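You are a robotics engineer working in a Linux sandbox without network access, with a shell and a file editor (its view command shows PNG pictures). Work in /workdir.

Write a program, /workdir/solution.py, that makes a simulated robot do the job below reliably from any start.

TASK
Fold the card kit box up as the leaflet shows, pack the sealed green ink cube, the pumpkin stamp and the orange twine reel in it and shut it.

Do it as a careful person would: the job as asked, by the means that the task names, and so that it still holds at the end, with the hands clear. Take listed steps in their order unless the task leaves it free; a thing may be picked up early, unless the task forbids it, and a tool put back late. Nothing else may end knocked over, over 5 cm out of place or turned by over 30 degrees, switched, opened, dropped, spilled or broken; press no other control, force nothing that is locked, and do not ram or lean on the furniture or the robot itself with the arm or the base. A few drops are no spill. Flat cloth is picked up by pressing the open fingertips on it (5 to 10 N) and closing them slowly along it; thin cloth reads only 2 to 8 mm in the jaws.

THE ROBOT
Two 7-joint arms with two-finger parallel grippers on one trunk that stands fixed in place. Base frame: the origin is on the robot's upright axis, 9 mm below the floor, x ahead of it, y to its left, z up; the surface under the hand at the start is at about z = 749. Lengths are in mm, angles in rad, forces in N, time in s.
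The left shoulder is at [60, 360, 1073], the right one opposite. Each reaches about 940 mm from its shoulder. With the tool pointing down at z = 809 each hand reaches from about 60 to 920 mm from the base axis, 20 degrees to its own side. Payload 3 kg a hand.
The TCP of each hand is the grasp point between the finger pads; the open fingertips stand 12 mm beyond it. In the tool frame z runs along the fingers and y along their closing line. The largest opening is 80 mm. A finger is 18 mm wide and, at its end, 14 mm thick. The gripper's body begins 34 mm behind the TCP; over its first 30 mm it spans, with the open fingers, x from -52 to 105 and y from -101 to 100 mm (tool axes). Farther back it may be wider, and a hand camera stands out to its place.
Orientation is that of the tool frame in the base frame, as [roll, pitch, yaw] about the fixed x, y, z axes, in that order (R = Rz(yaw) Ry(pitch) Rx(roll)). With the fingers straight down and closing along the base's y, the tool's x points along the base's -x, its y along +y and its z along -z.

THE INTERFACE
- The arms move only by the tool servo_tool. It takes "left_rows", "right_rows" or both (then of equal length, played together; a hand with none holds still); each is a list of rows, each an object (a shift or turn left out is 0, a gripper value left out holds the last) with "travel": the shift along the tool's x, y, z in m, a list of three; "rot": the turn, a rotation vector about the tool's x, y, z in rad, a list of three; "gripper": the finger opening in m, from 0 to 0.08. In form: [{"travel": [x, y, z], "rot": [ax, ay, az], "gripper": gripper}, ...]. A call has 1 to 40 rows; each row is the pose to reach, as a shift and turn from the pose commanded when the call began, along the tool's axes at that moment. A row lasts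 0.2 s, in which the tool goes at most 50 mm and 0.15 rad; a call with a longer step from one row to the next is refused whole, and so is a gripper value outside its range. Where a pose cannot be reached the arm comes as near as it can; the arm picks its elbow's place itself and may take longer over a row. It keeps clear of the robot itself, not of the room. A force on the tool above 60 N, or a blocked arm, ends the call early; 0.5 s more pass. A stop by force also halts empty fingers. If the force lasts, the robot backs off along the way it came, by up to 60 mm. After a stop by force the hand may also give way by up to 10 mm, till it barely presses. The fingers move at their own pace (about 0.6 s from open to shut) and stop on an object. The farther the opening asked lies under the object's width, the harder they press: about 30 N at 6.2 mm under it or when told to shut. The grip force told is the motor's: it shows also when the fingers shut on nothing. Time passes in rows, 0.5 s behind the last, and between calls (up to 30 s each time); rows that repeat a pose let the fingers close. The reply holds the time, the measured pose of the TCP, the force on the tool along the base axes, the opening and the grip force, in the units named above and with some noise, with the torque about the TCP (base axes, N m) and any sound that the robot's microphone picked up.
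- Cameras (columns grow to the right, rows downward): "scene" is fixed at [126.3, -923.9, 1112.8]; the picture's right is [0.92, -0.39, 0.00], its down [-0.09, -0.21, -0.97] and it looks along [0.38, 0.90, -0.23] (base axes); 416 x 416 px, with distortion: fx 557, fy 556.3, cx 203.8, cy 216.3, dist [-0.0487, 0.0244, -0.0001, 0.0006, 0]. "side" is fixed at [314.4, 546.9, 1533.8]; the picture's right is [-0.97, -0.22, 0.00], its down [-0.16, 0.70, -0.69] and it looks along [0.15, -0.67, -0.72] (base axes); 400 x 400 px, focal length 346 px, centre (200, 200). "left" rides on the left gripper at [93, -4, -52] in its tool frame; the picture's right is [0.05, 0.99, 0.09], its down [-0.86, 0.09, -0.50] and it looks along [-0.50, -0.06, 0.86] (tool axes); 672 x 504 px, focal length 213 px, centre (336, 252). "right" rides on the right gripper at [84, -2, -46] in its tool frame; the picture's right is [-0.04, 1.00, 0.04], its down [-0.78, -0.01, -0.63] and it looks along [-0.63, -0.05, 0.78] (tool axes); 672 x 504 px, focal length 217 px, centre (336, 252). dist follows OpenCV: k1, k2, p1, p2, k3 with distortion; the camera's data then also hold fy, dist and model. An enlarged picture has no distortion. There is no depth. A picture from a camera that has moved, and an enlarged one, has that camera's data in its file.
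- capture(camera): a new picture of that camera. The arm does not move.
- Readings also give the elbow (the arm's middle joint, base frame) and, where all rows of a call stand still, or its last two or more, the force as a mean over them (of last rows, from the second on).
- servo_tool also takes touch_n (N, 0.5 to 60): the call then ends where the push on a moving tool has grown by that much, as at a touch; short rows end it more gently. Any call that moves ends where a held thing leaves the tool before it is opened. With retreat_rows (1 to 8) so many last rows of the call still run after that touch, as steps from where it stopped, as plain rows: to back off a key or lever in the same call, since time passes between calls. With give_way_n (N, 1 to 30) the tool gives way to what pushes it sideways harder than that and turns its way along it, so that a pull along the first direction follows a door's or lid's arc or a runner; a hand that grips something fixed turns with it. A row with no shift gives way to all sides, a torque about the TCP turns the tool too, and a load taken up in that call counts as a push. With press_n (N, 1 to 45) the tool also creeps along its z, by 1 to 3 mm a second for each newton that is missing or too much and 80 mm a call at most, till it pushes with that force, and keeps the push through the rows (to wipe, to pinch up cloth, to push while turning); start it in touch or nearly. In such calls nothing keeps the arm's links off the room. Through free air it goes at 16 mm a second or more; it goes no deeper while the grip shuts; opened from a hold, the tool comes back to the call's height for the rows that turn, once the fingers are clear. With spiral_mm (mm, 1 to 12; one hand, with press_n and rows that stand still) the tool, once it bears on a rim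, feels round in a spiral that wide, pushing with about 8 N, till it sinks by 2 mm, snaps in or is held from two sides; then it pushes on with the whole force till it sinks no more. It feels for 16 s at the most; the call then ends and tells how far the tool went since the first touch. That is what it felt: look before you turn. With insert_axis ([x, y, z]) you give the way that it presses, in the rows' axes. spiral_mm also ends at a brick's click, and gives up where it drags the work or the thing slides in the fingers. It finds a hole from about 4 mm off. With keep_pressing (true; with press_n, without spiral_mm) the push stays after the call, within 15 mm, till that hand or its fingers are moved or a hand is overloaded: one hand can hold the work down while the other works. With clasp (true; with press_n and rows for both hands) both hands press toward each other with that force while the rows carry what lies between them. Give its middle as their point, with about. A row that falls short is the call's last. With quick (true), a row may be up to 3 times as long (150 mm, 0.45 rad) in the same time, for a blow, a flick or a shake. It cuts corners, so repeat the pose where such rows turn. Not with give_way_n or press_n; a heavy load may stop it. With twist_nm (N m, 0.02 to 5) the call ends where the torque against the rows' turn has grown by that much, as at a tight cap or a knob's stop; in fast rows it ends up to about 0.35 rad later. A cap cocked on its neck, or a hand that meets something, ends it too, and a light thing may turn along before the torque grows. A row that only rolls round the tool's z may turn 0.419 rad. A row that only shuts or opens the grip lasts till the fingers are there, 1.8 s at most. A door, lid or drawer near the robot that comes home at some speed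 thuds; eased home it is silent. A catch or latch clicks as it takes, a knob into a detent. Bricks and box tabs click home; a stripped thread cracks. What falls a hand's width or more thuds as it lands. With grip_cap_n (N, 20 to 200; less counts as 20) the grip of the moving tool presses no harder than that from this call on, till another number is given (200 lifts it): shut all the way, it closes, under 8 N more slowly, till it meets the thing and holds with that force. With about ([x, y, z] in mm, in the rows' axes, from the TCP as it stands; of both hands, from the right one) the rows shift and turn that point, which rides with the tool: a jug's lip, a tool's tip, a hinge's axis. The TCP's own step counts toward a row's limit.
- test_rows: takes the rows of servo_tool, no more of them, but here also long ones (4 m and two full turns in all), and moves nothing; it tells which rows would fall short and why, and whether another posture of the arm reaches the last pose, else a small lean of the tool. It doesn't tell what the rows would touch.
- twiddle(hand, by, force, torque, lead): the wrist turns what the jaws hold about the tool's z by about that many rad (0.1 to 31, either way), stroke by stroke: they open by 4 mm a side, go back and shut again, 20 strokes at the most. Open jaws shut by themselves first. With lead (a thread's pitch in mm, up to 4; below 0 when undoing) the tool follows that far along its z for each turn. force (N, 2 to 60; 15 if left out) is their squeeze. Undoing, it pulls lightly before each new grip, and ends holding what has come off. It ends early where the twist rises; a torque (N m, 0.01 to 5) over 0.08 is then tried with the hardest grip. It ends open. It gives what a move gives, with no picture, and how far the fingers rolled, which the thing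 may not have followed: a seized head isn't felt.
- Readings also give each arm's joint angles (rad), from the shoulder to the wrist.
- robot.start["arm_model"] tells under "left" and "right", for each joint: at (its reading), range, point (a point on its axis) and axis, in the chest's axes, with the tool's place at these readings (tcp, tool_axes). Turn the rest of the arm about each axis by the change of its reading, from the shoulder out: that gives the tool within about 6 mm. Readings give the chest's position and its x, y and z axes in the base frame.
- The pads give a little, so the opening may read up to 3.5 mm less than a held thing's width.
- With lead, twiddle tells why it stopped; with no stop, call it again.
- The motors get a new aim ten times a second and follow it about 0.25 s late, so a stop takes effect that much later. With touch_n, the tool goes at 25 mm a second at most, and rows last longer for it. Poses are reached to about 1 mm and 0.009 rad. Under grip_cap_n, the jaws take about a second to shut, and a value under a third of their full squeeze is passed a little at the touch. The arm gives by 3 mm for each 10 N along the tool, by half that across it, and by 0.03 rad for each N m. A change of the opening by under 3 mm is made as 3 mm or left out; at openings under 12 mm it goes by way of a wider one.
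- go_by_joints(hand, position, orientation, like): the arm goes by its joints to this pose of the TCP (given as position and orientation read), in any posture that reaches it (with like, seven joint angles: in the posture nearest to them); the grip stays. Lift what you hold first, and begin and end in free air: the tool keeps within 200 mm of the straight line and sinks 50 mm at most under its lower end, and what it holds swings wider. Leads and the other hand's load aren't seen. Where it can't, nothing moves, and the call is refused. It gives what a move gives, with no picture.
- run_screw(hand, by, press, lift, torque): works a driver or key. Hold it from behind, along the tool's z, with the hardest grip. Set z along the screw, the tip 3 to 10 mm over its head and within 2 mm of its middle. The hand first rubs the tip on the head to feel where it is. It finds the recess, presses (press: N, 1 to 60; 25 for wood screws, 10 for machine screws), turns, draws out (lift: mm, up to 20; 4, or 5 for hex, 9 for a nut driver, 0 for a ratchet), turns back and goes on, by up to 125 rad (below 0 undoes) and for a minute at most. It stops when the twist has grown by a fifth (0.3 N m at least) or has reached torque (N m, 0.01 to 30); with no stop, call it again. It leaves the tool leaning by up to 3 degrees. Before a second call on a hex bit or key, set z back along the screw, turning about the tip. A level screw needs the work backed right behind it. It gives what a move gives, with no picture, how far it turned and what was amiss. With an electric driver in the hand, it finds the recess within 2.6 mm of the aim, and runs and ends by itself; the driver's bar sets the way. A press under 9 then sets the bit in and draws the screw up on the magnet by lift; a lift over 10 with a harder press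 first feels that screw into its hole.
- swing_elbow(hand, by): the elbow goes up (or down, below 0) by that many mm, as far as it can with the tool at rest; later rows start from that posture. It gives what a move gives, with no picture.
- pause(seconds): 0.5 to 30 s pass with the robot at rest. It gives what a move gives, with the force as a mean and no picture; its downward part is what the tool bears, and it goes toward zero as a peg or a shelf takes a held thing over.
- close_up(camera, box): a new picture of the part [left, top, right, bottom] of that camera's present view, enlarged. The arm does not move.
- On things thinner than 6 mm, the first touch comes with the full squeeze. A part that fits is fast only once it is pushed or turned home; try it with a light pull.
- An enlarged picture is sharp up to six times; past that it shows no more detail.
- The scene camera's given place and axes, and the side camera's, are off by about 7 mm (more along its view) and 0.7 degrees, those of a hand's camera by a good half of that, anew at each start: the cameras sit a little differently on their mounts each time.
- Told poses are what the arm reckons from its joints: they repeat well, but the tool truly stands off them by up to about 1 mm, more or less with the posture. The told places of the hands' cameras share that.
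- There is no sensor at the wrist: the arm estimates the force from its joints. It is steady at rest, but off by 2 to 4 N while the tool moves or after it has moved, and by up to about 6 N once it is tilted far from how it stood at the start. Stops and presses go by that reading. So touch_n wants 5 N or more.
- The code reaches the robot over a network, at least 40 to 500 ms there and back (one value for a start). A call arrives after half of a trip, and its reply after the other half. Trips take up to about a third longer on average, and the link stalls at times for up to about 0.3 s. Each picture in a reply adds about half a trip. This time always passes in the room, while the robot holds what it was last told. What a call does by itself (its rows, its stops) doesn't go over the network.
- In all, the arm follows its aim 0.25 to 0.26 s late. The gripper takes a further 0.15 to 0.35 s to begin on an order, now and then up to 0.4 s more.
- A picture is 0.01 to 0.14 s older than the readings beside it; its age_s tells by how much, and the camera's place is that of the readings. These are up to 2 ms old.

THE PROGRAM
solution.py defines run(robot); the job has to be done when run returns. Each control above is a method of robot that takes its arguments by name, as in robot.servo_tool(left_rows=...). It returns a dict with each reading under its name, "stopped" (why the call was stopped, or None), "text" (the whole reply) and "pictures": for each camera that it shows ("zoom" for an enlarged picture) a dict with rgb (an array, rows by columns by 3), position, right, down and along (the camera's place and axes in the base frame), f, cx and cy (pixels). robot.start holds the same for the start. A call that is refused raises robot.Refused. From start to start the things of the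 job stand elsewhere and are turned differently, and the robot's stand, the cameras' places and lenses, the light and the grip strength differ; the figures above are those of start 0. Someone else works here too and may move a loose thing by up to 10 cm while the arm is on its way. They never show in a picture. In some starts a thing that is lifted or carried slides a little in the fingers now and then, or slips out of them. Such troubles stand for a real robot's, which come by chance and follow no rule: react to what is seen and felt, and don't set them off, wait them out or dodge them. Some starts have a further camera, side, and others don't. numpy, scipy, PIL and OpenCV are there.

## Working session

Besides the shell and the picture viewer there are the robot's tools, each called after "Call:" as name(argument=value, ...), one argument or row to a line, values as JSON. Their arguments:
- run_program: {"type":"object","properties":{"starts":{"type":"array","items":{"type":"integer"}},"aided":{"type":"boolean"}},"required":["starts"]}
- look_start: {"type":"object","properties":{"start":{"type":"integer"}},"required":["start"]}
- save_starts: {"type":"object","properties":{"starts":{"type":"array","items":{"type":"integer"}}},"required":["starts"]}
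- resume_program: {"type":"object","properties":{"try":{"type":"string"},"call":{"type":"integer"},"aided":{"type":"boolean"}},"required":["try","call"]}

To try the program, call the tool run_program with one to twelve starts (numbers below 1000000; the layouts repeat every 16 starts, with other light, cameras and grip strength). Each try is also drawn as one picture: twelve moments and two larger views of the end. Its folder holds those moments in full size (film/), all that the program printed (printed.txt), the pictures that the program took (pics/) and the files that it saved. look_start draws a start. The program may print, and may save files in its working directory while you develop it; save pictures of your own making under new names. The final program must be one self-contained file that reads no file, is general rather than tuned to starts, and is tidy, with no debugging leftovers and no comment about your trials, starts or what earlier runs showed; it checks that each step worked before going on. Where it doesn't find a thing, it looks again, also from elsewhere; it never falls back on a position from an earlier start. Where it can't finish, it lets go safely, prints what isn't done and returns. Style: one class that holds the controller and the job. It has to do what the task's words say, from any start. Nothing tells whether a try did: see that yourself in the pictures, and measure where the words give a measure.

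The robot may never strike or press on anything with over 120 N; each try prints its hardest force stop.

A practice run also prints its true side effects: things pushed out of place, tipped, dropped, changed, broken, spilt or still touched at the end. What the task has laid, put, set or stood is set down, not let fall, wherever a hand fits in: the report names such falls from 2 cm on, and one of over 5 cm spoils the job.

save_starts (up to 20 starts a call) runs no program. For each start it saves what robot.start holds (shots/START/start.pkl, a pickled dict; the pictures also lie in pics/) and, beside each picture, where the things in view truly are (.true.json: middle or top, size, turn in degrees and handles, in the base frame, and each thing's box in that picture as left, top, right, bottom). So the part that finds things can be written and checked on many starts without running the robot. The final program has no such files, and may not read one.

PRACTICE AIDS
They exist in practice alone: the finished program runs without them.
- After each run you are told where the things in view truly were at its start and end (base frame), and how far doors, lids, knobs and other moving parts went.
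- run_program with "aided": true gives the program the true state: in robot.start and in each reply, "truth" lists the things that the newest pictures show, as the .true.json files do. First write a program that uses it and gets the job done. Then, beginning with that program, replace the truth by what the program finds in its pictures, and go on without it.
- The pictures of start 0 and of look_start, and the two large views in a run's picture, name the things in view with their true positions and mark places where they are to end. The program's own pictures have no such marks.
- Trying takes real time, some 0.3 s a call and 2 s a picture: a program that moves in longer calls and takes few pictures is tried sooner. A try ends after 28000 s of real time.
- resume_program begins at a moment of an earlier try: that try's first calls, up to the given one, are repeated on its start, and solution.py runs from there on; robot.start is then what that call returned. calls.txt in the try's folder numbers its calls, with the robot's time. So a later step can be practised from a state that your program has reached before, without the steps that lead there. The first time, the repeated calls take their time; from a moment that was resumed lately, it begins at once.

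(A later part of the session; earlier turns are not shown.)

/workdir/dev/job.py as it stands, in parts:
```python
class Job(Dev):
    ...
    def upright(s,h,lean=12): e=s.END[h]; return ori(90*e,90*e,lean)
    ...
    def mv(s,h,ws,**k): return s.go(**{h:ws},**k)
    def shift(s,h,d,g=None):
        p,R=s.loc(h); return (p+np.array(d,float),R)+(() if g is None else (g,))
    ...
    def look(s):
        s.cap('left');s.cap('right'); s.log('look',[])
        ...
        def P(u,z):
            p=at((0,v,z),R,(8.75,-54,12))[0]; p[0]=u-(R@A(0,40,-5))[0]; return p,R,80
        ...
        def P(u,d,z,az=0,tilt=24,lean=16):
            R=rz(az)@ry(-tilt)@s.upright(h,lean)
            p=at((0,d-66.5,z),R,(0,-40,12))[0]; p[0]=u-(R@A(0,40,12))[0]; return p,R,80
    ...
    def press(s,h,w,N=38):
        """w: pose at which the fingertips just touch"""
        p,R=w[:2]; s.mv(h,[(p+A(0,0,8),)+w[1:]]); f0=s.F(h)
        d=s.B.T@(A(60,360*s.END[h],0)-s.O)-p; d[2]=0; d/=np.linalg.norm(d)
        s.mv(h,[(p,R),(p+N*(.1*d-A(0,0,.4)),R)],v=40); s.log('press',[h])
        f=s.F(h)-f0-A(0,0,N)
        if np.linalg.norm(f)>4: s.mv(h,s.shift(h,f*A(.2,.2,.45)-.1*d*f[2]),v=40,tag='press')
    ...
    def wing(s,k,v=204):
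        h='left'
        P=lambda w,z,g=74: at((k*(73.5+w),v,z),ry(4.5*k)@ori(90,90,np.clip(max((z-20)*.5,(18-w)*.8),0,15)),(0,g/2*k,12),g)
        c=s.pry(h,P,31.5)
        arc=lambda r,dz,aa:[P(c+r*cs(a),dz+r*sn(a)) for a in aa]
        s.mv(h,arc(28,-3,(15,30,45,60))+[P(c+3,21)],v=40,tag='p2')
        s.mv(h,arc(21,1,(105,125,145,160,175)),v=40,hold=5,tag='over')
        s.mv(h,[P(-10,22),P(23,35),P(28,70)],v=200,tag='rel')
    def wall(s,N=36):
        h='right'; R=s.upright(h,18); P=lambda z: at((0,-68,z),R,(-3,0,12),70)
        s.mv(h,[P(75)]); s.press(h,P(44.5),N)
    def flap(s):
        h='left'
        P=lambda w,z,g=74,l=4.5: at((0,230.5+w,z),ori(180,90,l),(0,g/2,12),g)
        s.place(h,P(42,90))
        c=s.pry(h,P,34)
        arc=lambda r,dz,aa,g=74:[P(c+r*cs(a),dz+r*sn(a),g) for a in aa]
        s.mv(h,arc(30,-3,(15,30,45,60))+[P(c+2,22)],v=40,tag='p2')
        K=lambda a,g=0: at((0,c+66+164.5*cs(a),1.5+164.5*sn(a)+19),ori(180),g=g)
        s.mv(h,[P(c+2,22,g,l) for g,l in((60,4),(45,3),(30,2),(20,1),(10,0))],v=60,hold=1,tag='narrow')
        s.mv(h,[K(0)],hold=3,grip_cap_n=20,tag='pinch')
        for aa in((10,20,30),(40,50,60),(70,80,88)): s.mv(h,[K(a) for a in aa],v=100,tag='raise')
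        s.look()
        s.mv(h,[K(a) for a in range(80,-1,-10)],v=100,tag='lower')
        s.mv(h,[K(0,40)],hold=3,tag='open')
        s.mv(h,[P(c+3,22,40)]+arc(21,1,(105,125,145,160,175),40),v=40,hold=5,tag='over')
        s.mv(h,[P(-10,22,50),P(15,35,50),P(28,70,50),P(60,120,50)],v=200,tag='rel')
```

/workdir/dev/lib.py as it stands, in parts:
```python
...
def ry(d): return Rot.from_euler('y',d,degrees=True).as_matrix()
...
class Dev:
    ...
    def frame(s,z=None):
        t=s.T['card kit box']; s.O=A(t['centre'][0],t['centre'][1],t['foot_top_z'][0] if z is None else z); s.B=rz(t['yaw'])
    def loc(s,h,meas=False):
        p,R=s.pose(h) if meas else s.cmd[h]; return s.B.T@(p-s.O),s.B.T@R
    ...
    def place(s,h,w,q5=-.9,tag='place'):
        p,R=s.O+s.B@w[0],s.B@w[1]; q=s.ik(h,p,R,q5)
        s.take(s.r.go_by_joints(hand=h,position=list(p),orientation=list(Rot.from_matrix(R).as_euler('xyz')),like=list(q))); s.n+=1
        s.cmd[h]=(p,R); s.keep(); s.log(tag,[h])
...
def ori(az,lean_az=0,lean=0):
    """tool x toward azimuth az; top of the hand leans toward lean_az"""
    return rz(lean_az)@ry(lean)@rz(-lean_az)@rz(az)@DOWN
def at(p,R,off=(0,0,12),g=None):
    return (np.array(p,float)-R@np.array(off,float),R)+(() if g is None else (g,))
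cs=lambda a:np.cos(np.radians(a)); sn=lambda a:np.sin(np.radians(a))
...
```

Call:
resume_program(
  try="048_start1",
  call=192,
  aided=true,
)

```text
start 1: the program ran to its end; ended at 369 s after 28 calls; force stops 0; side effects: kit box roll is still touched; picture: runs/049_start1/film.png
truly, at the start (base frame, mm): card kit box middle [438.0, 200.0, 737.0], turned 0.0 degrees; sealed green ink cube middle [403.0, -104.0, 750.0], turned -125.0 degrees; card kit box inside top [438.0, 202.0, 738.0], turned 0.0 degrees; pumpkin stamp middle [492.0, -105.0, 751.0], turned 155.0 degrees; orange twine reel middle [568.0, -84.0, 752.0], turned -177.0 degrees; card kit box right side middle [535.0, 199.0, 737.0], turned to 0.0 degrees (shut 90.0, open 0.0); card kit box right back ear middle [535.0, 286.0, 737.0], turned to 0.0 degrees (shut 90.0, open 0.0); card kit box right front ear middle [535.0, 111.0, 737.0], turned to -0.0 degrees (shut 90.0, open 0.0); kit box leaflet middle [839.0, 225.0, 868.0], turned -72.0 degrees; kit goods tray middle [489.0, -88.0, 741.0], turned -98.0 degrees; card kit box back wall middle [438.0, 287.0, 737.0], turned to -0.0 degrees (shut 90.0, open 0.0); card kit box front wall middle [438.0, 113.0, 737.0], turned to -0.0 degrees (shut 90.0, open 0.0); card kit box right lid wing middle [526.0, 371.0, 737.0], turned to 0.0 degrees (shut 90.0, open 0.0); card kit box wall top middle [438.0, 89.0, 737.0], turned to -0.0 degrees (shut 90.0, open 0.0); card kit box inner wall middle [437.0, 65.0, 737.0], turned to 0.0 degrees (shut 90.0, open 0.0); card kit box lid middle [439.0, 369.0, 737.0], turned to -0.0 degrees (shut 90.0, open 0.0)
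truly, at the end (base frame, mm): card kit box middle [535.0, 146.0, 737.0], turned 2.0 degrees; sealed green ink cube middle [403.0, -104.0, 750.0], turned -125.0 degrees; card kit box inside top [535.0, 148.0, 738.0], turned 2.0 degrees; pumpkin stamp middle [492.0, -105.0, 751.0], turned 155.0 degrees; orange twine reel middle [568.0, -84.0, 752.0], turned -177.0 degrees; card kit box wall top middle [538.0, 84.0, 778.0], turned to 80.5 degrees (shut 90.0, open 0.0); card kit box front wall middle [538.0, 80.0, 758.0], turned to 90.7 degrees (shut 90.0, open 0.0); card kit box inner wall middle [538.0, 87.0, 759.0], turned to 98.4 degrees (shut 90.0, open 0.0); card kit box right front ear middle [589.0, 86.0, 758.0], turned to 91.0 degrees (shut 90.0, open 0.0); card kit box left side middle [459.0, 143.0, 758.0], turned to 88.5 degrees (shut 90.0, open 0.0); card kit box right side middle [612.0, 149.0, 758.0], turned to 88.6 degrees (shut 90.0, open 0.0); card kit box lid flap middle [526.0, 393.0, 737.0], turned to 0.1 degrees (shut 90.0, open 0.0); card kit box left back ear middle [479.0, 208.0, 758.0], turned to 89.7 degrees (shut 90.0, open 0.0); card kit box right back ear middle [587.0, 213.0, 758.0], turned to 87.3 degrees (shut 90.0, open 0.0); card kit box lid middle [529.0, 315.0, 737.0], turned to -0.0 degrees (shut 90.0, open 0.0); card kit box right lid wing middle [602.0, 321.0, 752.0], turned to 84.7 degrees (shut 90.0, open 0.0)
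truly, parts that move: card kit box right side turns from 90 (shut) to 0 (open) degrees: 0 at the start, 0 to 88.6 on the way, 88.6 at the end; card kit box right back ear turns from 90 (shut) to 0 (open) degrees: 0 at the start, 0 to 162.5 on the way, 87.3 at the end; card kit box right front ear turns from 90 (shut) to 0 (open) degrees: -0 at the start, -0 to 91 on the way, 91 at the end; card kit box back wall turns from 90 (shut) to 0 (open) degrees: -0 at the start, -0.2 to -0 on the way, 0 at the end; card kit box front wall turns from 90 (shut) to 0 (open) degrees: -0 at the start, -0 to 90.7 on the way, 90.7 at the end; card kit box right lid wing turns from 90 (shut) to 0 (open) degrees: 0 at the start, 0 to 84.8 on the way, 84.7 at the end; card kit box wall top turns from 90 (shut) to 0 (open) degrees: -0 at the start, -0 to 80.5 on the way, 80.5 at the end; card kit box inner wall turns from 90 (shut) to 0 (open) degrees: 0 at the start, 0 to 98.7 on the way, 98.4 at the end
197 press: r[-0.1 -74.8 53.8] e[2.6 2. 13.2] F[2.5 0.8 26. ] g69.8 w-1.1 | Rs=88 Ls=88 Rfe=90? Lfe=90? Rbe=87 Lbe=90 fw=89 wt=80 iw=99 lid=0 Rw=85 Lw=0 fl=1 box[535, 149, 737],2,0
198 press: r[-0.1 -74.7 53.7] e[3.1 2.4 17.7] F[0.2 -1.5 36.6] g69.8 w-1.1 rot1 | fw=90
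199 place: l[ 0.1 236.6 104.9] e[0.1 0.1 0. ] F[0.4 -0.8 0.9] g0.0 w-0.8 | 
202 hover 1.1: l[ 0.3 232.1 16.2] e[0.3 -0.4 0.2] F[0.4 0.2 -0.5] g74.1 w-1.1 | fw=89 bw=-0
203 pre: l[ 0. 226.4 16.3] e[0. 2.9 0.3] F[0.3 7.4 2.4] g74.9 w-1.1 | fw=90 bw=-0 lid=0 fl=-0
204 pre: l[ 0.7 225.4 16.4] e[0.7 6.3 0.4] F[-0.6 15.3 -1.6] g76.0 w-1.1 | fw=90 iw=99
205 p1: l[ 0.8 220.9 34.1] e[0.8 9.7 0.1] F[1.8 20.6 1.4] g76.8 w-1.1 rot1 | fw=91 wt=80 iw=98 bw=-0 lid=7 box[535, 146, 737],2,0
206 rest: l[-0.3 230.4 17.7] e[-0.3 0.3 0.3] F[1.5 0.4 1.1] g74.1 w-1.1 | lid=0 fl=0
207 p2: l[-0.3 194. 37. ] e[-0.3 -0.1 0.1] F[0.3 0.5 -0.3] g74.1 w-1.1 | Rbe=87 wt=80
208 narrow: l[ 0.2 224.4 34.4] e[0.2 -0.7 0.4] F[0.4 -0.1 0.6] g9.8 w-1.1 | 
209 pinch: l[ 0.2 228.2 32.8] e[0.2 0.1 0.3] F[0.4 -1.2 -0.5] g0.0 w-1.1 | 
210 raise: l[-0.2 206.5 114.8] e[-0.2 0.5 0.1] F[-0.7 -0.3 -1.1] g0.0 w-0.8 | 
211 raise: l[ 0.3 145.5 175.8] e[0.3 -0.4 0.8] F[0.6 1.5 -0.1] g0.0 w-0.7 | 
212 raise: l[ 0.2 69.1 196.9] e[0.2 -0.2 0. ] F[0.8 -0.8 1.2] g0.0 w-0.6 | 
214 look: | Lfe=91
215 lower: l[ 0.3 227.4 32.4] e[0.3 -0.7 -0.1] F[0.8 -0.2 -0.4] g0.0 w-1.1 | 
216 open: l[ 0.2 228.7 32.8] e[0.2 0.6 0.3] F[-0.2 -1. -1.8] g40.2 w-1.1 | 
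217 over: l[-0.1 188.5 17.5] e[-0.1 0.3 1.1] F[0.6 2.9 2.3] g40.2 w-1.1 | Rs=89 lid=-0
218 rel: l[ 0.1 266.2 134.1] e[0.1 -0.4 0.2] F[0.6 -1.4 -0.2] g50.3 w-0.7 | 
220 look: | Rfe=91
```

```bash
cd /workdir && python3 - <<'E'
s=open('dev/job.py').read()
s=s.replace("P=lambda w,z,g=74,l=4.5: at((0,230.5+w,z),ori(180,90,l),(0,g/2,12),g)\n        s.place(h,P(42,90))","P=lambda w,z,g=74,l=None: at((0,230.5+w,z),ori(180,90,l if l is not None else 4.5 if w>39 else min(4.5,5.3-.82*z)),(0,g/2,12),g)\n        s.place(h,P(42,90))")
s=s.replace("((60,4),(45,3),(30,2),(20,1),(10,0))","((60,-11),(45,-8),(30,-5),(20,-2),(10,0))")
s=s.replace("arc=lambda r,dz,aa,g=74:[P(c+r*cs(a),dz+r*sn(a),g) for a in aa]","arc=lambda r,dz,aa,g=74,l=None:[P(c+r*cs(a),dz+r*sn(a),g,l) for a in aa]")
s=s.replace("[P(c+3,22,40)]+arc(21,1,(105,125,145,160,175),40)","[P(c+3,22,40,0)]+arc(21,1,(105,125,145,160,175),40,4)").replace("[P(-10,22,50),P(15,35,50),P(28,70,50),P(60,120,50)]","[P(-10,22,50,4),P(15,35,50,4),P(28,70,50,4),P(60,120,50)]")
open('dev/job.py','w').write(s)
E
cat > dev/run.py <<'E'
def main(s):
    s.flap(); s.look()
E
sh dev/mk 49 198
```

```text
dry ok, about 34 s
```

Call:
resume_program(
  try="049_start1",
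  call=198,
  aided=true,
)

```text
start 1: the program ran to its end; ended at 368 s after 22 calls; force stops 1, the hardest at 61 N; side effects: kit box roll is still touched; kit box lid is still touched; kit box flap is still touched; picture: runs/050_start1/film.png
truly, at the start (base frame, mm): card kit box middle [438.0, 200.0, 737.0], turned 0.0 degrees; sealed green ink cube middle [403.0, -104.0, 750.0], turned -125.0 degrees; card kit box inside top [438.0, 202.0, 738.0], turned 0.0 degrees; pumpkin stamp middle [492.0, -105.0, 751.0], turned 155.0 degrees; orange twine reel middle [568.0, -84.0, 752.0], turned -177.0 degrees; card kit box right side middle [535.0, 199.0, 737.0], turned to 0.0 degrees (shut 90.0, open 0.0); card kit box right back ear middle [535.0, 286.0, 737.0], turned to 0.0 degrees (shut 90.0, open 0.0); card kit box right front ear middle [535.0, 111.0, 737.0], turned to -0.0 degrees (shut 90.0, open 0.0); kit box leaflet middle [839.0, 225.0, 868.0], turned -72.0 degrees; kit goods tray middle [489.0, -88.0, 741.0], turned -98.0 degrees; card kit box back wall middle [438.0, 287.0, 737.0], turned to -0.0 degrees (shut 90.0, open 0.0); card kit box front wall middle [438.0, 113.0, 737.0], turned to -0.0 degrees (shut 90.0, open 0.0); card kit box right lid wing middle [526.0, 371.0, 737.0], turned to 0.0 degrees (shut 90.0, open 0.0); card kit box wall top middle [438.0, 89.0, 737.0], turned to -0.0 degrees (shut 90.0, open 0.0); card kit box inner wall middle [437.0, 65.0, 737.0], turned to 0.0 degrees (shut 90.0, open 0.0); card kit box lid middle [439.0, 369.0, 737.0], turned to -0.0 degrees (shut 90.0, open 0.0)
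truly, at the end (base frame, mm): card kit box middle [537.0, 139.0, 737.0], turned 2.0 degrees; sealed green ink cube middle [403.0, -104.0, 750.0], turned -125.0 degrees; pumpkin stamp middle [492.0, -105.0, 751.0], turned 155.0 degrees; orange twine reel middle [568.0, -84.0, 752.0], turned -177.0 degrees; card kit box wall top middle [539.0, 76.0, 778.0], turned to 81.9 degrees (shut 90.0, open 0.0); card kit box lid flap middle [528.0, 373.0, 769.0], turned to 67.5 degrees (shut 90.0, open 0.0); card kit box front wall middle [539.0, 72.0, 758.0], turned to 89.6 degrees (shut 90.0, open 0.0); card kit box lid middle [530.0, 308.0, 746.0], turned to 5.6 degrees (shut 90.0, open 0.0); card kit box right lid wing middle [604.0, 311.0, 761.0], turned to 84.7 degrees (shut 90.0, open 0.0); card kit box left lid wing middle [443.0, 307.0, 746.0], turned to 0.5 degrees (shut 90.0, open 0.0); card kit box left side middle [460.0, 136.0, 758.0], turned to 88.6 degrees (shut 90.0, open 0.0); card kit box right side middle [614.0, 142.0, 758.0], turned to 88.6 degrees (shut 90.0, open 0.0); card kit box back wall middle [533.0, 226.0, 737.0], turned to 1.6 degrees (shut 90.0, open 0.0); card kit box left back ear middle [481.0, 200.0, 758.0], turned to 89.7 degrees (shut 90.0, open 0.0); card kit box right back ear middle [588.0, 205.0, 758.0], turned to 87.2 degrees (shut 90.0, open 0.0); kit goods tray middle [489.0, -88.0, 741.0], turned -98.0 degrees
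truly, parts that move: card kit box right side turns from 90 (shut) to 0 (open) degrees: 0 at the start, 0 to 88.6 on the way, 88.6 at the end; card kit box right back ear turns from 90 (shut) to 0 (open) degrees: 0 at the start, 0 to 87.4 on the way, 87.2 at the end; card kit box right front ear turns from 90 (shut) to 0 (open) degrees: -0 at the start, -0 to -0 on the way, -0 at the end; card kit box back wall turns from 90 (shut) to 0 (open) degrees: -0 at the start, -0.2 to 77.5 on the way, 1.6 at the end; card kit box front wall turns from 90 (shut) to 0 (open) degrees: -0 at the start, -0 to 90.7 on the way, 89.6 at the end; card kit box right lid wing turns from 90 (shut) to 0 (open) degrees: 0 at the start, 0 to 84.7 on the way, 84.7 at the end; card kit box wall top turns from 90 (shut) to 0 (open) degrees: -0 at the start, -0 to 81.9 on the way, 81.9 at the end; card kit box inner wall turns from 90 (shut) to 0 (open) degrees: 0 at the start, 0 to 98.7 on the way, 97.1 at the end
199 place: l[ 0.4 236.6 104.7] e[0.4 0.1 -0.2] F[0.3 0.1 0.5] g0.0 w-0.8 | Rs=88 Ls=88 Rfe=90? Lfe=90 Rbe=87? Lbe=90 fw=90 wt=80 iw=99 lid=0 Rw=85 Lw=0 fl=1 box[535, 149, 737],2,0
202 hover 1.3: l[ 0.1 232.8 16.5] e[0.1 0.4 0.5] F[0.9 -0.2 -0.4] g74.1 w-1.1 | iw=99 bw=-0
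203 pre: l[ 0.3 226.3 16.6] e[0.3 2.8 0.6] F[0.5 7.5 -1.4] g74.9 w-1.1 | bw=-0 fl=-0
204 pre: l[ 0.7 225.7 16. ] e[0.7 6.4 -0. ] F[0.6 13.1 -2. ] g75.7 w-1.1 | bw=-0 lid=0
205 pre: l[ 1. 225.3 16.1] e[1. 7.3 0.1] F[1.8 14.3 -2.5] g76.0 w-1.1 | Lfe=90 fw=90 bw=-0 lid=0 box[535, 148, 737],2,0
206 p1: l[ 0.9 214.2 26.4] e[0.9 6.6 2.2] F[-1.2 16.6 5. ] g76.0 w-1.2 | Lfe=91 fw=91 lid=0 fl=39 box[535, 147, 737],2,0
207 rest: l[-0. 229. 16.6] e[-0. 0.3 0. ] F[-1.1 -2.3 -0.5] g74.1 w-1.1 | fl=16
208 p2: l[ 0.6 190.7 28.4] e[0.6 0.4 2.9] F[0.1 1.8 5. ] g74.9 w-1.2 | fl=94
209 narrow: l[ 0.3 224.4 34.3] e[0.3 0.4 0.3] F[-0.5 1.6 1.3] g10.1 w-1.1 | fw=91 fl=92
210 pinch: l[ 0.4 228. 33.7] e[0.4 1. 1.2] F[1.9 4.4 0.7] g2.3 w-1.1 | fw=91 fl=91
211 raise: l[-0. 205.4 114.6] e[-0. 0.4 -0.1] F[1.2 1.4 -0.4] g2.3 w-0.8 | lid=16 fl=57
212 raise: l[ 0.1 145. 175.2] e[0.1 0.2 0.2] F[0.3 1.3 -1.7] g2.3 w-0.6 | Lfe=91 wt=80 lid=18 fl=26
213 raise: l[ 0.2 68.2 196.6] e[0.2 -0. -0.3] F[2.1 3.1 -0.1] g2.3 w-0.6 | fw=91 bw=77 lid=15 fl=-1
215 look: | bw=78 lid=15 fl=-1
216 lower: l[ 0.1 228.4 33.7] e[0.1 1.4 1.2] F[-2. 2. 2.3] g2.3 w-1.1 | Lfe=91 fw=91 bw=-0 lid=-0 fl=91
217 open: l[-0.7 229. 34.8] e[-0.7 1.9 2.3] F[1.2 -0.8 -1.7] g39.4 w-1.1 | Lfe=91 fw=91 bw=6 lid=2 fl=38
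  ! ['stopped in row 8 (right hand): the force on the tool passed its limit at 61 N (the readings are from after the stop); the commanded pose is now the measured one']
218 ABORT: l[ 2.2 202.3 25.5] e[2.2 15.4 9.3] F[1.6 2.3 -0.1] g50.3 w-1.1 rot2 el[252.9, 523.0, 1280.0] q[-0.93, 0.69, 0.78, 2.37, -1.05, 0.48, 0.77] r[ 2.5 -79.5 56.5] e[5.7 -2.3 20.5] F[2.7 -2.4 0.8] g69.8 w-1.1 rot1 el[371.9, -376.9, 1170.1] q[-0.28, 1.12, 1.0, 1.88, -1.1, 0.61, -0.35] | Rs=89 Ls=89 Lfe=90 fw=89 wt=82 iw=97 bw=2 lid=5 fl=56 box[538, 140, 737],2,0
220 look: | Rbe=87 fw=90 wt=82 bw=2 lid=6 fl=68 box[537, 139, 737],2,0
```

```bash
cd /workdir && python3 - <<'E'
s=open('dev/job.py').read()
a=s.index("        s.mv(h,[P(c+3,22,40,0)]")
s=s[:a]+'''        s.mv(h,[P(28,70,50),P(80,110,50)],v=200,tag='rel')
    def hold_lid(s):
        h='right'; R=s.upright(h,18); P=lambda z: at((0,130,z),R,(8.75,0,12),60)
        s.mv(h,[s.shift(h,(0,0,45)),P(75)]); s.press(h,P(3),40)
    def flap_over(s):
        h='left'
        P=lambda w,z,l=10: at((0,230.5+w,z),ori(90,90,l),(-8.75,0,12),50)
        arc=lambda r,dz,aa:[P(r*cs(a),dz+r*sn(a)) for a in aa]
        s.mv(h,[P(40,70),P(40,12)],v=240)
        s.mv(h,[P(22,14),P(3,21)]+arc(21,1,(105,125,145,160,175)),v=40,hold=5,tag='over')
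        s.mv(h,[P(-10,22),P(23,35),P(30,70)],v=200,tag='rel')
    def raise_lid(s):
        h='left'
        P=lambda a,r,l: at((0,66+r*cs(a),1.5+r*sn(a)),ori(90,90,l),(-8.75,0,12),70)
        s.mv(h,[at((0,250,70),ori(90,90,15),(-8.75,0,12),70),P(2,180,15)])
        s.mv(h,[P(2,166,15),P(8,162,20),P(20,160,25)],v=60,tag='raise')
        s.mv(h,[P(35,156,25),P(50,152,20)],v=100,tag='raise')
        s.mv(h,[P(65,150,15),P(80,150,10),P(95,150,5)],v=100,tag='raise')
        s.mv(h,[P(102,150,5)],v=100,hold=5,tag='raise')
        s.mv(h,[P(80,150,10),P(60,150,15),P(40,150,20),P(30,190,20)],tag='rel')
'''
open('dev/job.py','w').write(s)
E
cat > dev/run.py <<'E'
def main(s):
    s.mv('left',[s.shift('left',(0,10,50)),s.shift('left',(0,50,90))],tag='rel'); s.frame(735.3)
    s.place('left',at((0,260,90),s.upright('left')))
    s.hold_lid(); s.wing(-1); s.flap_over()
    s.mv('right',s.shift('right',(0,-10,90))); s.wall(); s.raise_lid(); s.look()
E
sh dev/mk 50 217
```

```text
dry ok, about 52 s
```

Call:
resume_program(
  try="050_start1",
  call=217,
  aided=true,
)

```text
start 1: the program ran to its end; ended at 420 s after 31 calls; force stops 0; side effects: kit box roll is still touched; picture: runs/051_start1/film.png
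truly, at the start (base frame, mm): card kit box middle [438.0, 200.0, 737.0], turned 0.0 degrees; sealed green ink cube middle [403.0, -104.0, 750.0], turned -125.0 degrees; card kit box inside top [438.0, 202.0, 738.0], turned 0.0 degrees; pumpkin stamp middle [492.0, -105.0, 751.0], turned 155.0 degrees; orange twine reel middle [568.0, -84.0, 752.0], turned -177.0 degrees; card kit box right side middle [535.0, 199.0, 737.0], turned to 0.0 degrees (shut 90.0, open 0.0); card kit box right back ear middle [535.0, 286.0, 737.0], turned to 0.0 degrees (shut 90.0, open 0.0); card kit box right front ear middle [535.0, 111.0, 737.0], turned to -0.0 degrees (shut 90.0, open 0.0); kit box leaflet middle [839.0, 225.0, 868.0], turned -72.0 degrees; kit goods tray middle [489.0, -88.0, 741.0], turned -98.0 degrees; card kit box back wall middle [438.0, 287.0, 737.0], turned to -0.0 degrees (shut 90.0, open 0.0); card kit box front wall middle [438.0, 113.0, 737.0], turned to -0.0 degrees (shut 90.0, open 0.0); card kit box right lid wing middle [526.0, 371.0, 737.0], turned to 0.0 degrees (shut 90.0, open 0.0); card kit box wall top middle [438.0, 89.0, 737.0], turned to -0.0 degrees (shut 90.0, open 0.0); card kit box inner wall middle [437.0, 65.0, 737.0], turned to 0.0 degrees (shut 90.0, open 0.0); card kit box lid middle [439.0, 369.0, 737.0], turned to -0.0 degrees (shut 90.0, open 0.0)
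truly, at the end (base frame, mm): card kit box middle [531.0, 141.0, 737.0], turned 2.0 degrees; sealed green ink cube middle [403.0, -104.0, 750.0], turned -125.0 degrees; card kit box inside top [531.0, 142.0, 738.0], turned 2.0 degrees; pumpkin stamp middle [492.0, -105.0, 751.0], turned 155.0 degrees; orange twine reel middle [568.0, -84.0, 752.0], turned -177.0 degrees; card kit box wall top middle [533.0, 77.0, 779.0], turned to 80.3 degrees (shut 90.0, open 0.0); card kit box front wall middle [533.0, 74.0, 758.0], turned to 89.4 degrees (shut 90.0, open 0.0); card kit box inner wall middle [533.0, 81.0, 759.0], turned to 98.5 degrees (shut 90.0, open 0.0); card kit box lid flap middle [525.0, 334.0, 838.0], turned to 79.1 degrees (shut 90.0, open 0.0); card kit box right side middle [608.0, 143.0, 758.0], turned to 88.5 degrees (shut 90.0, open 0.0); card kit box lid middle [527.0, 295.0, 784.0], turned to 28.6 degrees (shut 90.0, open 0.0); card kit box left side middle [454.0, 138.0, 758.0], turned to 88.5 degrees (shut 90.0, open 0.0); card kit box right lid wing middle [600.0, 289.0, 798.0], turned to 84.7 degrees (shut 90.0, open 0.0); card kit box left lid wing middle [457.0, 285.0, 798.0], turned to 96.9 degrees (shut 90.0, open 0.0); card kit box right back ear middle [583.0, 206.0, 758.0], turned to 87.1 degrees (shut 90.0, open 0.0); card kit box left back ear middle [476.0, 202.0, 758.0], turned to 89.7 degrees (shut 90.0, open 0.0)
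truly, parts that move: card kit box right side turns from 90 (shut) to 0 (open) degrees: 0 at the start, 0 to 88.5 on the way, 88.5 at the end; card kit box right back ear turns from 90 (shut) to 0 (open) degrees: 0 at the start, 0 to 87.4 on the way, 87.1 at the end; card kit box right front ear turns from 90 (shut) to 0 (open) degrees: -0 at the start, -0 to 91 on the way, 89.5 at the end; card kit box back wall turns from 90 (shut) to 0 (open) degrees: -0 at the start, -0.2 to 77.5 on the way, 54.2 at the end; card kit box front wall turns from 90 (shut) to 0 (open) degrees: -0 at the start, -0 to 90.7 on the way, 89.4 at the end; card kit box right lid wing turns from 90 (shut) to 0 (open) degrees: 0 at the start, 0 to 84.7 on the way, 84.7 at the end; card kit box wall top turns from 90 (shut) to 0 (open) degrees: -0 at the start, -0 to 80.3 on the way, 80.3 at the end; card kit box inner wall turns from 90 (shut) to 0 (open) degrees: 0 at the start, 0 to 98.7 on the way, 98.5 at the end
218 rel: l[ 0.4 277. 122.4] e[0.4 -0.1 -0.1] F[0.5 -1.9 1.6] g39.4 w-0.8 | Rs=88 Ls=88 Rfe=91 Lfe=91? Rbe=87 Lbe=90 fw=91 wt=80 iw=99 bw=6? lid=2 Rw=85 Lw=0? fl=38 box[535, 147, 737],2,0
219 place: l[-0.2 262.8 101.9] e[-0.2 0.3 0.2] F[0.9 0.6 0.3] g39.4 w-0.9 | Rfe=91 fw=91
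222 press: r[-0.1 134.7 17.4] e[2.4 3.2 16.3] F[-0.9 3.5 24.4] g60.1 w-1.0 | Rbe=87 bw=10 lid=2 fl=38 box[534, 147, 752],2,12
223 press: r[-0.1 134.7 17.3] e[3.1 3.8 23.1] F[-3. -0.2 36. ] g60.1 w-1.0 | 
226 hover 1.1: l[-73.3 204. 16.4] e[-0.3 -0. 0.4] F[-1.2 -0.5 -0.6] g73.3 w-1.5 | 
227 pre: l[-68.9 204.1 15.8] e[-4.9 0.1 -0.2] F[-16.4 1.4 3.6] g75.3 w-1.4 | Lw=0
228 p1: l[-62.8 204.7 32. ] e[-5.9 0.7 -0.2] F[-19.2 3.7 3.2] g75.7 w-1.3 | Lw=30 box[534, 146, 752],2,12
229 rest: l[-75.2 204.3 17.3] e[-0.2 0.3 -0.1] F[1.5 -1. -0.1] g73.3 w-1.5 | Lw=9
230 p2: l[-43.4 205.1 36.8] e[-0.8 -1. 1.1] F[-4.4 -2.8 2.8] g74.1 w-1.2 | Lw=77 box[534, 146, 752],1,12
231 over: l[-18.9 206.3 24.1] e[-0.3 -0.8 6.8] F[-2.8 -0.2 18.8] g73.7 w-1.1 rot1 | iw=98 Lw=162
232 rel: l[-65.3 207.1 84.5] e[0.2 -0. 0. ] F[-0.5 -0.2 -0.6] g73.3 w-1.0 | Lw=161 box[534, 146, 752],2,12
234 over: l[ 0.6 224. 23.2] e[0.6 3.7 10.1] F[-6.2 11.1 27.8] g49.9 w-1.0 | Lw=163 fl=147
235 rel: l[-0.4 271.1 80.5] e[-0.4 -0.1 0.2] F[-0.1 0. 0.5] g49.9 w-0.9 | Lw=163 fl=79
239 press: r[ 0.3 -75.1 55.6] e[3. 1.8 15. ] F[-1.1 -3.2 30.5] g69.8 w-1.1 | Rfe=90 Rbe=87 fw=90 bw=11? lid=3 Lw=97 fl=79 box[531, 141, 737],2,0
240 press: r[ 0.3 -75.2 55.6] e[3.5 2.5 17.2] F[1.2 -1.8 34. ] g69.8 w-1.1 | fw=89
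242 raise: l[-0.6 229. 62.6] e[-0.6 -0.4 -0.8] F[0.5 1. -0.1] g69.8 w-0.8 | lid=4
243 raise: l[-0.3 177.2 127.1] e[-0.3 1.2 0.9] F[-0.9 4.3 4.3] g69.8 w-0.7 | fw=89 lid=39
244 raise: l[-0.3 62.7 161.9] e[-0.3 0.1 -0.2] F[-0.6 0.9 0. ] g69.8 w-0.7 | fw=89 bw=48 lid=58
245 raise: l[-0.5 44.3 159.1] e[-0.5 -0.2 -0.3] F[0.1 0.8 1.8] g69.8 w-0.7 | bw=54 lid=60
246 rel: l[-0.4 242.6 103.8] e[-0.4 -0.3 -1. ] F[1.3 -1.7 -0.5] g69.8 w-0.8 | lid=29
248 look: |
```

```bash
cd /workdir && python3 - <<'E'
s=open('dev/job.py').read()
a=s.index("    def hold_lid(s)"); b=s.index("    def flap_over"); c=s.index("    def raise_lid")
s=s[:a]+'''    def hold_lid(s,u):
        h='right'; R=s.upright(h,18); P=lambda z: at((u,130,z),R,(8.75,0,12),60)
        if s.loc(h)[0][1]<100: s.mv(h,[s.shift(h,(0,0,45)),P(75)])
        else: s.mv(h,[s.shift(h,(0,0,25))])
        s.press(h,P(3),40)
'''+s[b:c]+'''    def on_lid(s,al,ga,d,l):
        t=al+ga; n=1.5+max(0,17.5*sn(t+l-180))
        return at((0,66+41*cs(al)+d*cs(t)+n*sn(t),1.5+41*sn(al)+d*sn(t)-n*cs(t)),ori(90,90,l),(-8.75,0,12),70)
    def raise_lid(s):
        h='left'; C=s.on_lid
        P=lambda a,r,l: at((0,66+r*cs(a),1.5+r*sn(a)),ori(90,90,l),(-8.75,0,12),70)
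        s.mv(h,[at((0,250,70),ori(90,90,15),(-8.75,0,12),70),P(2,180,15)])
        s.mv(h,[P(2,166,15),P(8,162,20),P(20,160,28)],v=60,tag='raise')
        for w in((22,18,105,40),(40,30,80,42),(60,35,55,40),(80,35,40,35),(97,30,35,30)): s.mv(h,[C(*w)],v=100,tag='raise')
        s.mv(h,[C(97,30,35,30)],hold=4)
        s.mv(h,[C(60,25,45,40),C(30,20,70,42)],tag='rel'); s.look()
    def shut(s):
        h='left'; C=s.on_lid
        s.mv(h,[C(35,25,50,40),C(70,30,50,35),C(82,38,52,30)],v=100,tag='shut')
        for w in((84,60,56,25),(85,75,60,22),(86,84,62,20),(90,88,66,20),(90,94,70,20)): s.mv(h,[C(*w)],v=40,tag='shut')
        s.look()
'''
s=s.replace("(70,80,88)): s.mv","(70,80,90,97)): s.mv").replace("range(80,-1,-10)","range(90,-1,-10)")
open('dev/job.py','w').write(s)
E
cat > dev/run.py <<'E'
def main(s):
    s.hold_lid(12); s.flap_over(); s.wing(-1)
    s.mv('right',s.shift('right',(0,-10,90))); s.look(); s.frame(735.3); s.wall(); s.raise_lid(); s.shut()
    s.mv('right',[s.shift('right',(0,0,25)),s.shift('right',(0,-100,70))],tag='R off')
    s.mv('left',[s.shift('left',(0,0,12))],v=20,tag='L off'); s.mv('left',[s.shift('left',(0,0,70))],v=50,hold=10,tag='L off'); s.look()
E
sh dev/mk 51 219
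```

```text
dry ok, about 64 s
```

Call:
resume_program(
  try="051_start1",
  call=219,
  aided=true,
)

```text
start 1: the program ran to its end; ended at 398 s after 18 calls; force stops 1, the hardest at 60 N; side effects: kit box lid is still touched; kit box left dust is still touched; picture: runs/052_start1/film.png
truly, at the start (base frame, mm): card kit box middle [438.0, 200.0, 737.0], turned 0.0 degrees; sealed green ink cube middle [403.0, -104.0, 750.0], turned -125.0 degrees; card kit box inside top [438.0, 202.0, 738.0], turned 0.0 degrees; pumpkin stamp middle [492.0, -105.0, 751.0], turned 155.0 degrees; orange twine reel middle [568.0, -84.0, 752.0], turned -177.0 degrees; card kit box right side middle [535.0, 199.0, 737.0], turned to 0.0 degrees (shut 90.0, open 0.0); card kit box right back ear middle [535.0, 286.0, 737.0], turned to 0.0 degrees (shut 90.0, open 0.0); card kit box right front ear middle [535.0, 111.0, 737.0], turned to -0.0 degrees (shut 90.0, open 0.0); kit box leaflet middle [839.0, 225.0, 868.0], turned -72.0 degrees; kit goods tray middle [489.0, -88.0, 741.0], turned -98.0 degrees; card kit box back wall middle [438.0, 287.0, 737.0], turned to -0.0 degrees (shut 90.0, open 0.0); card kit box front wall middle [438.0, 113.0, 737.0], turned to -0.0 degrees (shut 90.0, open 0.0); card kit box right lid wing middle [526.0, 371.0, 737.0], turned to 0.0 degrees (shut 90.0, open 0.0); card kit box wall top middle [438.0, 89.0, 737.0], turned to -0.0 degrees (shut 90.0, open 0.0); card kit box inner wall middle [437.0, 65.0, 737.0], turned to 0.0 degrees (shut 90.0, open 0.0); card kit box lid middle [439.0, 369.0, 737.0], turned to -0.0 degrees (shut 90.0, open 0.0)
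truly, at the end (base frame, mm): card kit box middle [533.0, 146.0, 752.0], turned 1.0 degrees; sealed green ink cube middle [403.0, -104.0, 750.0], turned -125.0 degrees; card kit box inside top [533.0, 148.0, 753.0], turned 1.0 degrees; pumpkin stamp middle [492.0, -105.0, 751.0], turned 155.0 degrees; orange twine reel middle [568.0, -84.0, 752.0], turned -177.0 degrees; card kit box lid flap middle [530.0, 374.0, 753.0], turned to 92.4 degrees (shut 90.0, open 0.0); card kit box lid middle [531.0, 313.0, 737.0], turned to 2.1 degrees (shut 90.0, open 0.0); card kit box back wall middle [532.0, 231.0, 738.0], turned to 9.9 degrees (shut 90.0, open 0.0); card kit box left lid wing middle [474.0, 315.0, 740.0], turned to 168.5 degrees (shut 90.0, open 0.0); card kit box right lid wing middle [604.0, 317.0, 752.0], turned to 84.7 degrees (shut 90.0, open 0.0); card kit box right back ear middle [586.0, 214.0, 759.0], turned to 87.2 degrees (shut 90.0, open 0.0); card kit box left back ear middle [479.0, 211.0, 760.0], turned to 89.7 degrees (shut 90.0, open 0.0); card kit box right side middle [610.0, 151.0, 772.0], turned to 88.5 degrees (shut 90.0, open 0.0); card kit box left side middle [456.0, 149.0, 772.0], turned to 88.5 degrees (shut 90.0, open 0.0); card kit box inner wall middle [534.0, 92.0, 786.0], turned to 98.5 degrees (shut 90.0, open 0.0); card kit box wall top middle [534.0, 92.0, 806.0], turned to 80.3 degrees (shut 90.0, open 0.0)
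truly, parts that move: card kit box right side turns from 90 (shut) to 0 (open) degrees: 0 at the start, 0 to 88.5 on the way, 88.5 at the end; card kit box right back ear turns from 90 (shut) to 0 (open) degrees: 0 at the start, 0 to 87.4 on the way, 87.2 at the end; card kit box right front ear turns from 90 (shut) to 0 (open) degrees: -0 at the start, -0 to -0 on the way, -0 at the end; card kit box back wall turns from 90 (shut) to 0 (open) degrees: -0 at the start, -0 to 10.2 on the way, 9.9 at the end; card kit box front wall turns from 90 (shut) to 0 (open) degrees: -0 at the start, -0 to 90.7 on the way, 90.6 at the end; card kit box right lid wing turns from 90 (shut) to 0 (open) degrees: 0 at the start, 0 to 84.7 on the way, 84.7 at the end; card kit box wall top turns from 90 (shut) to 0 (open) degrees: -0 at the start, -0 to 80.3 on the way, 80.3 at the end; card kit box inner wall turns from 90 (shut) to 0 (open) degrees: 0 at the start, 0 to 98.6 on the way, 98.5 at the end
222 press: r[11.9 134.9 17.4] e[2.4 3.4 16.3] F[-0.6 4.6 23.8] g60.1 w-1.0 | Rs=88 Ls=88 Rfe=91? Lfe=91? Rbe=87 Lbe=90 fw=91? wt=80 iw=99 bw=10 lid=2 Rw=85 Lw=0 fl=38 box[534, 147, 752],2,12
223 press: r[11.9 134.8 17.3] e[3.2 3.7 23.5] F[-2.2 2.9 37. ] g60.1 w-1.0 | 
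225 over: l[ 0.1 221.1 16.7] e[0.1 0.8 3.6] F[-3.7 5.4 10.8] g49.5 w-1.1 | fl=171
226 rel: l[-0.2 271.6 80.7] e[-0.2 0.4 0.4] F[1.6 1. -1.4] g49.5 w-0.9 | fl=93
229 hover 1.1: l[-73. 204.3 16.3] e[0. 0.3 0.3] F[-2.4 0.1 2. ] g73.7 w-1.5 | fl=92
230 pre: l[-68.9 203.9 15.9] e[-4.9 -0.1 -0.1] F[-13.3 -0.4 2. ] g75.3 w-1.4 | Lw=0
231 pre: l[-68. 203.5 15.6] e[-6.5 -0.5 -0.4] F[-19.5 1.7 2. ] g75.7 w-1.4 | 
232 p1: l[-60.7 204.4 32.7] e[-6.4 0.2 0.5] F[-21.4 1. 6.3] g76.0 w-1.3 rot1 | iw=98 lid=2 Lw=31 box[534, 146, 752],1,12
233 rest: l[-72.3 203.6 17.9] e[0.2 -0.4 0.5] F[0.1 -1.2 -0.1] g73.3 w-1.5 | Lw=10
234 p2: l[-41. 205.7 36.2] e[-1.1 -0.9 0.6] F[-5. -2.1 2.7] g73.7 w-1.2 | Lw=80
  ! ['stopped in row 7 (left hand): the force on the tool passed its limit at 60 N (the readings are from after the stop); the commanded pose is now the measured one']
235 ABORT: l[-15.7 206.1 22.2] e[0.3 -1. 4.9] F[-0.1 0.3 3.5] g73.3 w-1.1 el[222.0, 582.0, 1249.0] q[-1.17, 0.82, 0.87, 2.44, -1.13, 0.36, -0.9] r[13.8 133.9 17.7] e[5.1 2.8 23.9] F[-3.7 -4.1 5.5] g60.1 w-1.0 rot1 el[334.1, -181.9, 1063.9] q[0.37, 1.44, 0.93, 1.05, -0.96, 0.8, -0.41] | Lw=170 box[533, 146, 752],1,12
237 look: | Lw=168
```

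```bash
cd /workdir && cat > dev/run.py <<'E'
def main(s):
    h='left'; k=-1; c=-.5; v=204
    P=lambda w,z,g=74: at((k*(73.5+w),v,z),ry(4.5*k)@ori(90,90,np.clip(max((z-20)*.5,(18-w)*.8),0,15)),(0,g/2*k,12),g)
    arc=lambda r,dz,aa:[P(c+r*cs(a),dz+r*sn(a)) for a in aa]
    s.mv(h,arc(21,1,(105,125,145)),v=40,tag='over')
    s.mv(h,arc(21,1,(160,170)),v=15,hold=5,tag='over')
    s.mv(h,[P(-10,22),P(23,35),P(28,70)],v=200,tag='rel')
    s.mv('right',s.shift('right',(0,-10,90))); s.look(); s.frame(735.3); s.wall(); s.raise_lid(); s.shut()
    s.mv('right',[s.shift('right',(0,0,25)),s.shift('right',(0,-100,70))],tag='R off')
    s.mv('left',[s.shift('left',(0,0,12))],v=20,tag='L off'); s.mv('left',[s.shift('left',(0,0,70))],v=50,hold=10,tag='L off'); s.look()
E
sh dev/mk 52 234
```

```text
dry ok, about 40 s
```

Call:
resume_program(
  try="052_start1",
  call=234,
  aided=true,
)

```text
start 1: the program ran to its end; ended at 443 s after 34 calls; force stops 0; side effects: kit box lid is still touched; picture: runs/053_start1/film.png
truly, at the start (base frame, mm): card kit box middle [438.0, 200.0, 737.0], turned 0.0 degrees; sealed green ink cube middle [403.0, -104.0, 750.0], turned -125.0 degrees; card kit box inside top [438.0, 202.0, 738.0], turned 0.0 degrees; pumpkin stamp middle [492.0, -105.0, 751.0], turned 155.0 degrees; orange twine reel middle [568.0, -84.0, 752.0], turned -177.0 degrees; card kit box right side middle [535.0, 199.0, 737.0], turned to 0.0 degrees (shut 90.0, open 0.0); card kit box right back ear middle [535.0, 286.0, 737.0], turned to 0.0 degrees (shut 90.0, open 0.0); card kit box right front ear middle [535.0, 111.0, 737.0], turned to -0.0 degrees (shut 90.0, open 0.0); kit box leaflet middle [839.0, 225.0, 868.0], turned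 -72.0 degrees; kit goods tray middle [489.0, -88.0, 741.0], turned -98.0 degrees; card kit box back wall middle [438.0, 287.0, 737.0], turned to -0.0 degrees (shut 90.0, open 0.0); card kit box front wall middle [438.0, 113.0, 737.0], turned to -0.0 degrees (shut 90.0, open 0.0); card kit box right lid wing middle [526.0, 371.0, 737.0], turned to 0.0 degrees (shut 90.0, open 0.0); card kit box wall top middle [438.0, 89.0, 737.0], turned to -0.0 degrees (shut 90.0, open 0.0); card kit box inner wall middle [437.0, 65.0, 737.0], turned to 0.0 degrees (shut 90.0, open 0.0); card kit box lid middle [439.0, 369.0, 737.0], turned to -0.0 degrees (shut 90.0, open 0.0)
truly, at the end (base frame, mm): card kit box middle [533.0, 71.0, 737.0], turned 2.0 degrees; sealed green ink cube middle [403.0, -104.0, 750.0], turned -125.0 degrees; card kit box inside top [533.0, 73.0, 738.0], turned 2.0 degrees; pumpkin stamp middle [492.0, -105.0, 751.0], turned 155.0 degrees; orange twine reel middle [568.0, -84.0, 752.0], turned -177.0 degrees; card kit box lid flap middle [532.0, 111.0, 886.0], turned to 92.6 degrees (shut 90.0, open 0.0); card kit box lid middle [531.0, 142.0, 832.0], turned to 45.6 degrees (shut 90.0, open 0.0); card kit box wall top middle [535.0, 8.0, 778.0], turned to 88.8 degrees (shut 90.0, open 0.0); card kit box left lid wing middle [460.0, 125.0, 830.0], turned to 91.9 degrees (shut 90.0, open 0.0); card kit box right lid wing middle [605.0, 130.0, 830.0], turned to 84.8 degrees (shut 90.0, open 0.0); card kit box front wall middle [536.0, 4.0, 758.0], turned to 89.2 degrees (shut 90.0, open 0.0); card kit box inner wall middle [535.0, 11.0, 758.0], turned to 90.2 degrees (shut 90.0, open 0.0); card kit box back wall middle [531.0, 148.0, 755.0], turned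 to 59.5 degrees (shut 90.0, open 0.0); kit goods tray middle [489.0, -88.0, 741.0], turned -98.0 degrees; card kit box right back ear middle [585.0, 137.0, 758.0], turned to 87.4 degrees (shut 90.0, open 0.0); card kit box left back ear middle [478.0, 132.0, 758.0], turned to 90.1 degrees (shut 90.0, open 0.0)
truly, parts that move: card kit box right side turns from 90 (shut) to 0 (open) degrees: 0 at the start, 0 to 89 on the way, 89 at the end; card kit box right back ear turns from 90 (shut) to 0 (open) degrees: 0 at the start, 0 to 125.3 on the way, 87.4 at the end; card kit box right front ear turns from 90 (shut) to 0 (open) degrees: -0 at the start, -0 to -0 on the way, -0 at the end; card kit box back wall turns from 90 (shut) to 0 (open) degrees: -0 at the start, -0 to 92.2 on the way, 59.5 at the end; card kit box front wall turns from 90 (shut) to 0 (open) degrees: -0 at the start, -0 to 90.7 on the way, 89.2 at the end; card kit box right lid wing turns from 90 (shut) to 0 (open) degrees: 0 at the start, 0 to 86.7 on the way, 84.8 at the end; card kit box wall top turns from 90 (shut) to 0 (open) degrees: -0 at the start, -0 to 88.8 on the way, 88.8 at the end; card kit box inner wall turns from 90 (shut) to 0 (open) degrees: 0 at the start, 0 to 98.6 on the way, 90.2 at the end
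x[534, 146, 752],1,12
236 over: l[-16.5 206.2 21.9] e[-0.2 -0.9 2.8] F[-2.8 1. 7.9] g73.7 w-1.1 | Lw=172
237 rel: l[-65.7 206.7 85. ] e[-0.2 -0.4 0.5] F[-0.4 0.3 -1.5] g73.3 w-1.0 | Lw=94
240 look: | Rbe=87 bw=11 lid=3 Lw=93 box[531, 140, 737],2,0
243 press: r[-0.2 -74.5 53.9] e[2.6 2.3 13.3] F[0.8 0.8 27.1] g69.8 w-1.1 | Lfe=90 fw=89
244 press: r[-0.2 -74.4 53.7] e[3. 2.6 17.6] F[-1.2 -1. 35.9] g69.8 w-1.1 rot1 | fw=89
246 raise: l[-0.4 229.7 62.9] e[-0.4 -0.1 0.2] F[1. 0.9 -0.6] g69.4 w-0.8 | lid=5 fl=92
247 raise: l[ 0. 201.4 89. ] e[0. 1.6 2.2] F[-0. 5. 3.1] g69.4 w-0.7 | Lfe=90 wt=80 iw=98 bw=29 lid=11
248 raise: l[-0. 140.4 106.2] e[-0. -0.3 0.6] F[0.6 3.6 -0.7] g69.4 w-0.7 | Lfe=90 bw=48 lid=19
249 raise: l[0.4 98.3 96.1] e[0.4 0.7 0.6] F[-0.7 1.9 0.2] g69.4 w-0.7 | Rbe=87 bw=68 lid=22
250 raise: l[-0.1 72.1 83.7] e[-0.1 0.5 0.1] F[0.3 2.6 1.6] g69.4 w-0.8 | Rbe=89 bw=87 lid=22
251 raise: l[-0.7 56.8 77.2] e[-0.7 2. 0.1] F[-0.3 7.7 4.9] g69.4 w-0.8 | Rbe=91 Lbe=91 wt=80 bw=91 lid=41 fl=93 box[531, 140, 738],2,1
253 rel: l[-0.9 163.3 78.3] e[-0.9 1.1 0.6] F[1. -0.4 -0.3] g69.4 w-0.7 | Lfe=90 Rbe=91? Lbe=92? bw=45 lid=18 fl=93 box[531, 140, 737],2,0
255 look: | Lbe=90
256 shut: l[-0.1 61. 93.8] e[-0.1 0.5 -0.1] F[1. 1.3 1.6] g69.4 w-0.8 | Rbe=89 bw=86 lid=32
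257 shut: l[-0.6 39.5 83.8] e[-0.6 0.7 0.2] F[-1.4 3.4 0.7] g69.4 w-0.8 | Rbe=90 fw=90 bw=91 lid=51 Rw=85 fl=93 box[531, 140, 738],2,1
258 shut: l[-0.4 27.4 73.2] e[-0.4 0.9 0.5] F[-1.2 3.5 1.8] g69.4 w-0.8 | Rbe=90 Lbe=90 fw=89 bw=91 lid=68 Rw=86 Lw=93 fl=93
259 shut: l[-0.1 24.7 69.2] e[-0.1 3.8 3.3] F[-3.6 10.7 13. ] g69.4 w-0.8 | Rbe=95 Lbe=95 iw=98 bw=91 lid=73 Rw=86 fl=93 box[531, 140, 737],2,0
260 shut: l[0.5 21. 68.6] e[0.5 8.4 8.6] F[-4.3 24.7 26.4] g69.4 w-0.8 | Rbe=124 Lbe=123 fw=90 wt=81 iw=98 bw=92 lid=72 Rw=86 Lw=93 fl=96 box[532, 137, 737],2,0
261 shut: l[0.6 20.7 68.4] e[0.6 12.8 13.9] F[-10. 36.9 43.8] g69.4 w-0.8 rot1 | Ls=89 Rbe=125 Lbe=124 fw=91 wt=84 iw=95 bw=92 Rw=86 Lw=92 fl=96
263 look: | Ls=89 wt=86 iw=93 bw=92 lid=72 Rw=86
264 R off: r[ -2.6 -176.4 105.8] e[0.6 0.7 -0.3] F[-0.8 -2. -2.1] g69.8 w-1.0 | Rs=89 Ls=89 Rbe=117 Lbe=117 wt=89 iw=90 bw=92 lid=72 Rw=87 Lw=92 fl=94 box[534, 128, 737],2,0
265 L off: l[1.3 8.7 68.9] e[1.3 0.8 2.4] F[2.5 4.5 7.3] g69.4 w-0.8 | Rbe=106 Lbe=106 bw=91 lid=73 fl=94 box[533, 124, 737],2,0
266 L off: l[-0. 8.1 136.5] e[-0. 0.2 0. ] F[0.2 -0.5 -1.7] g69.4 w-0.7 | Rbe=87 Lbe=90 fw=89 bw=60 lid=46 Rw=85 fl=93 box[533, 71, 737],2,0
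268 look: |
```

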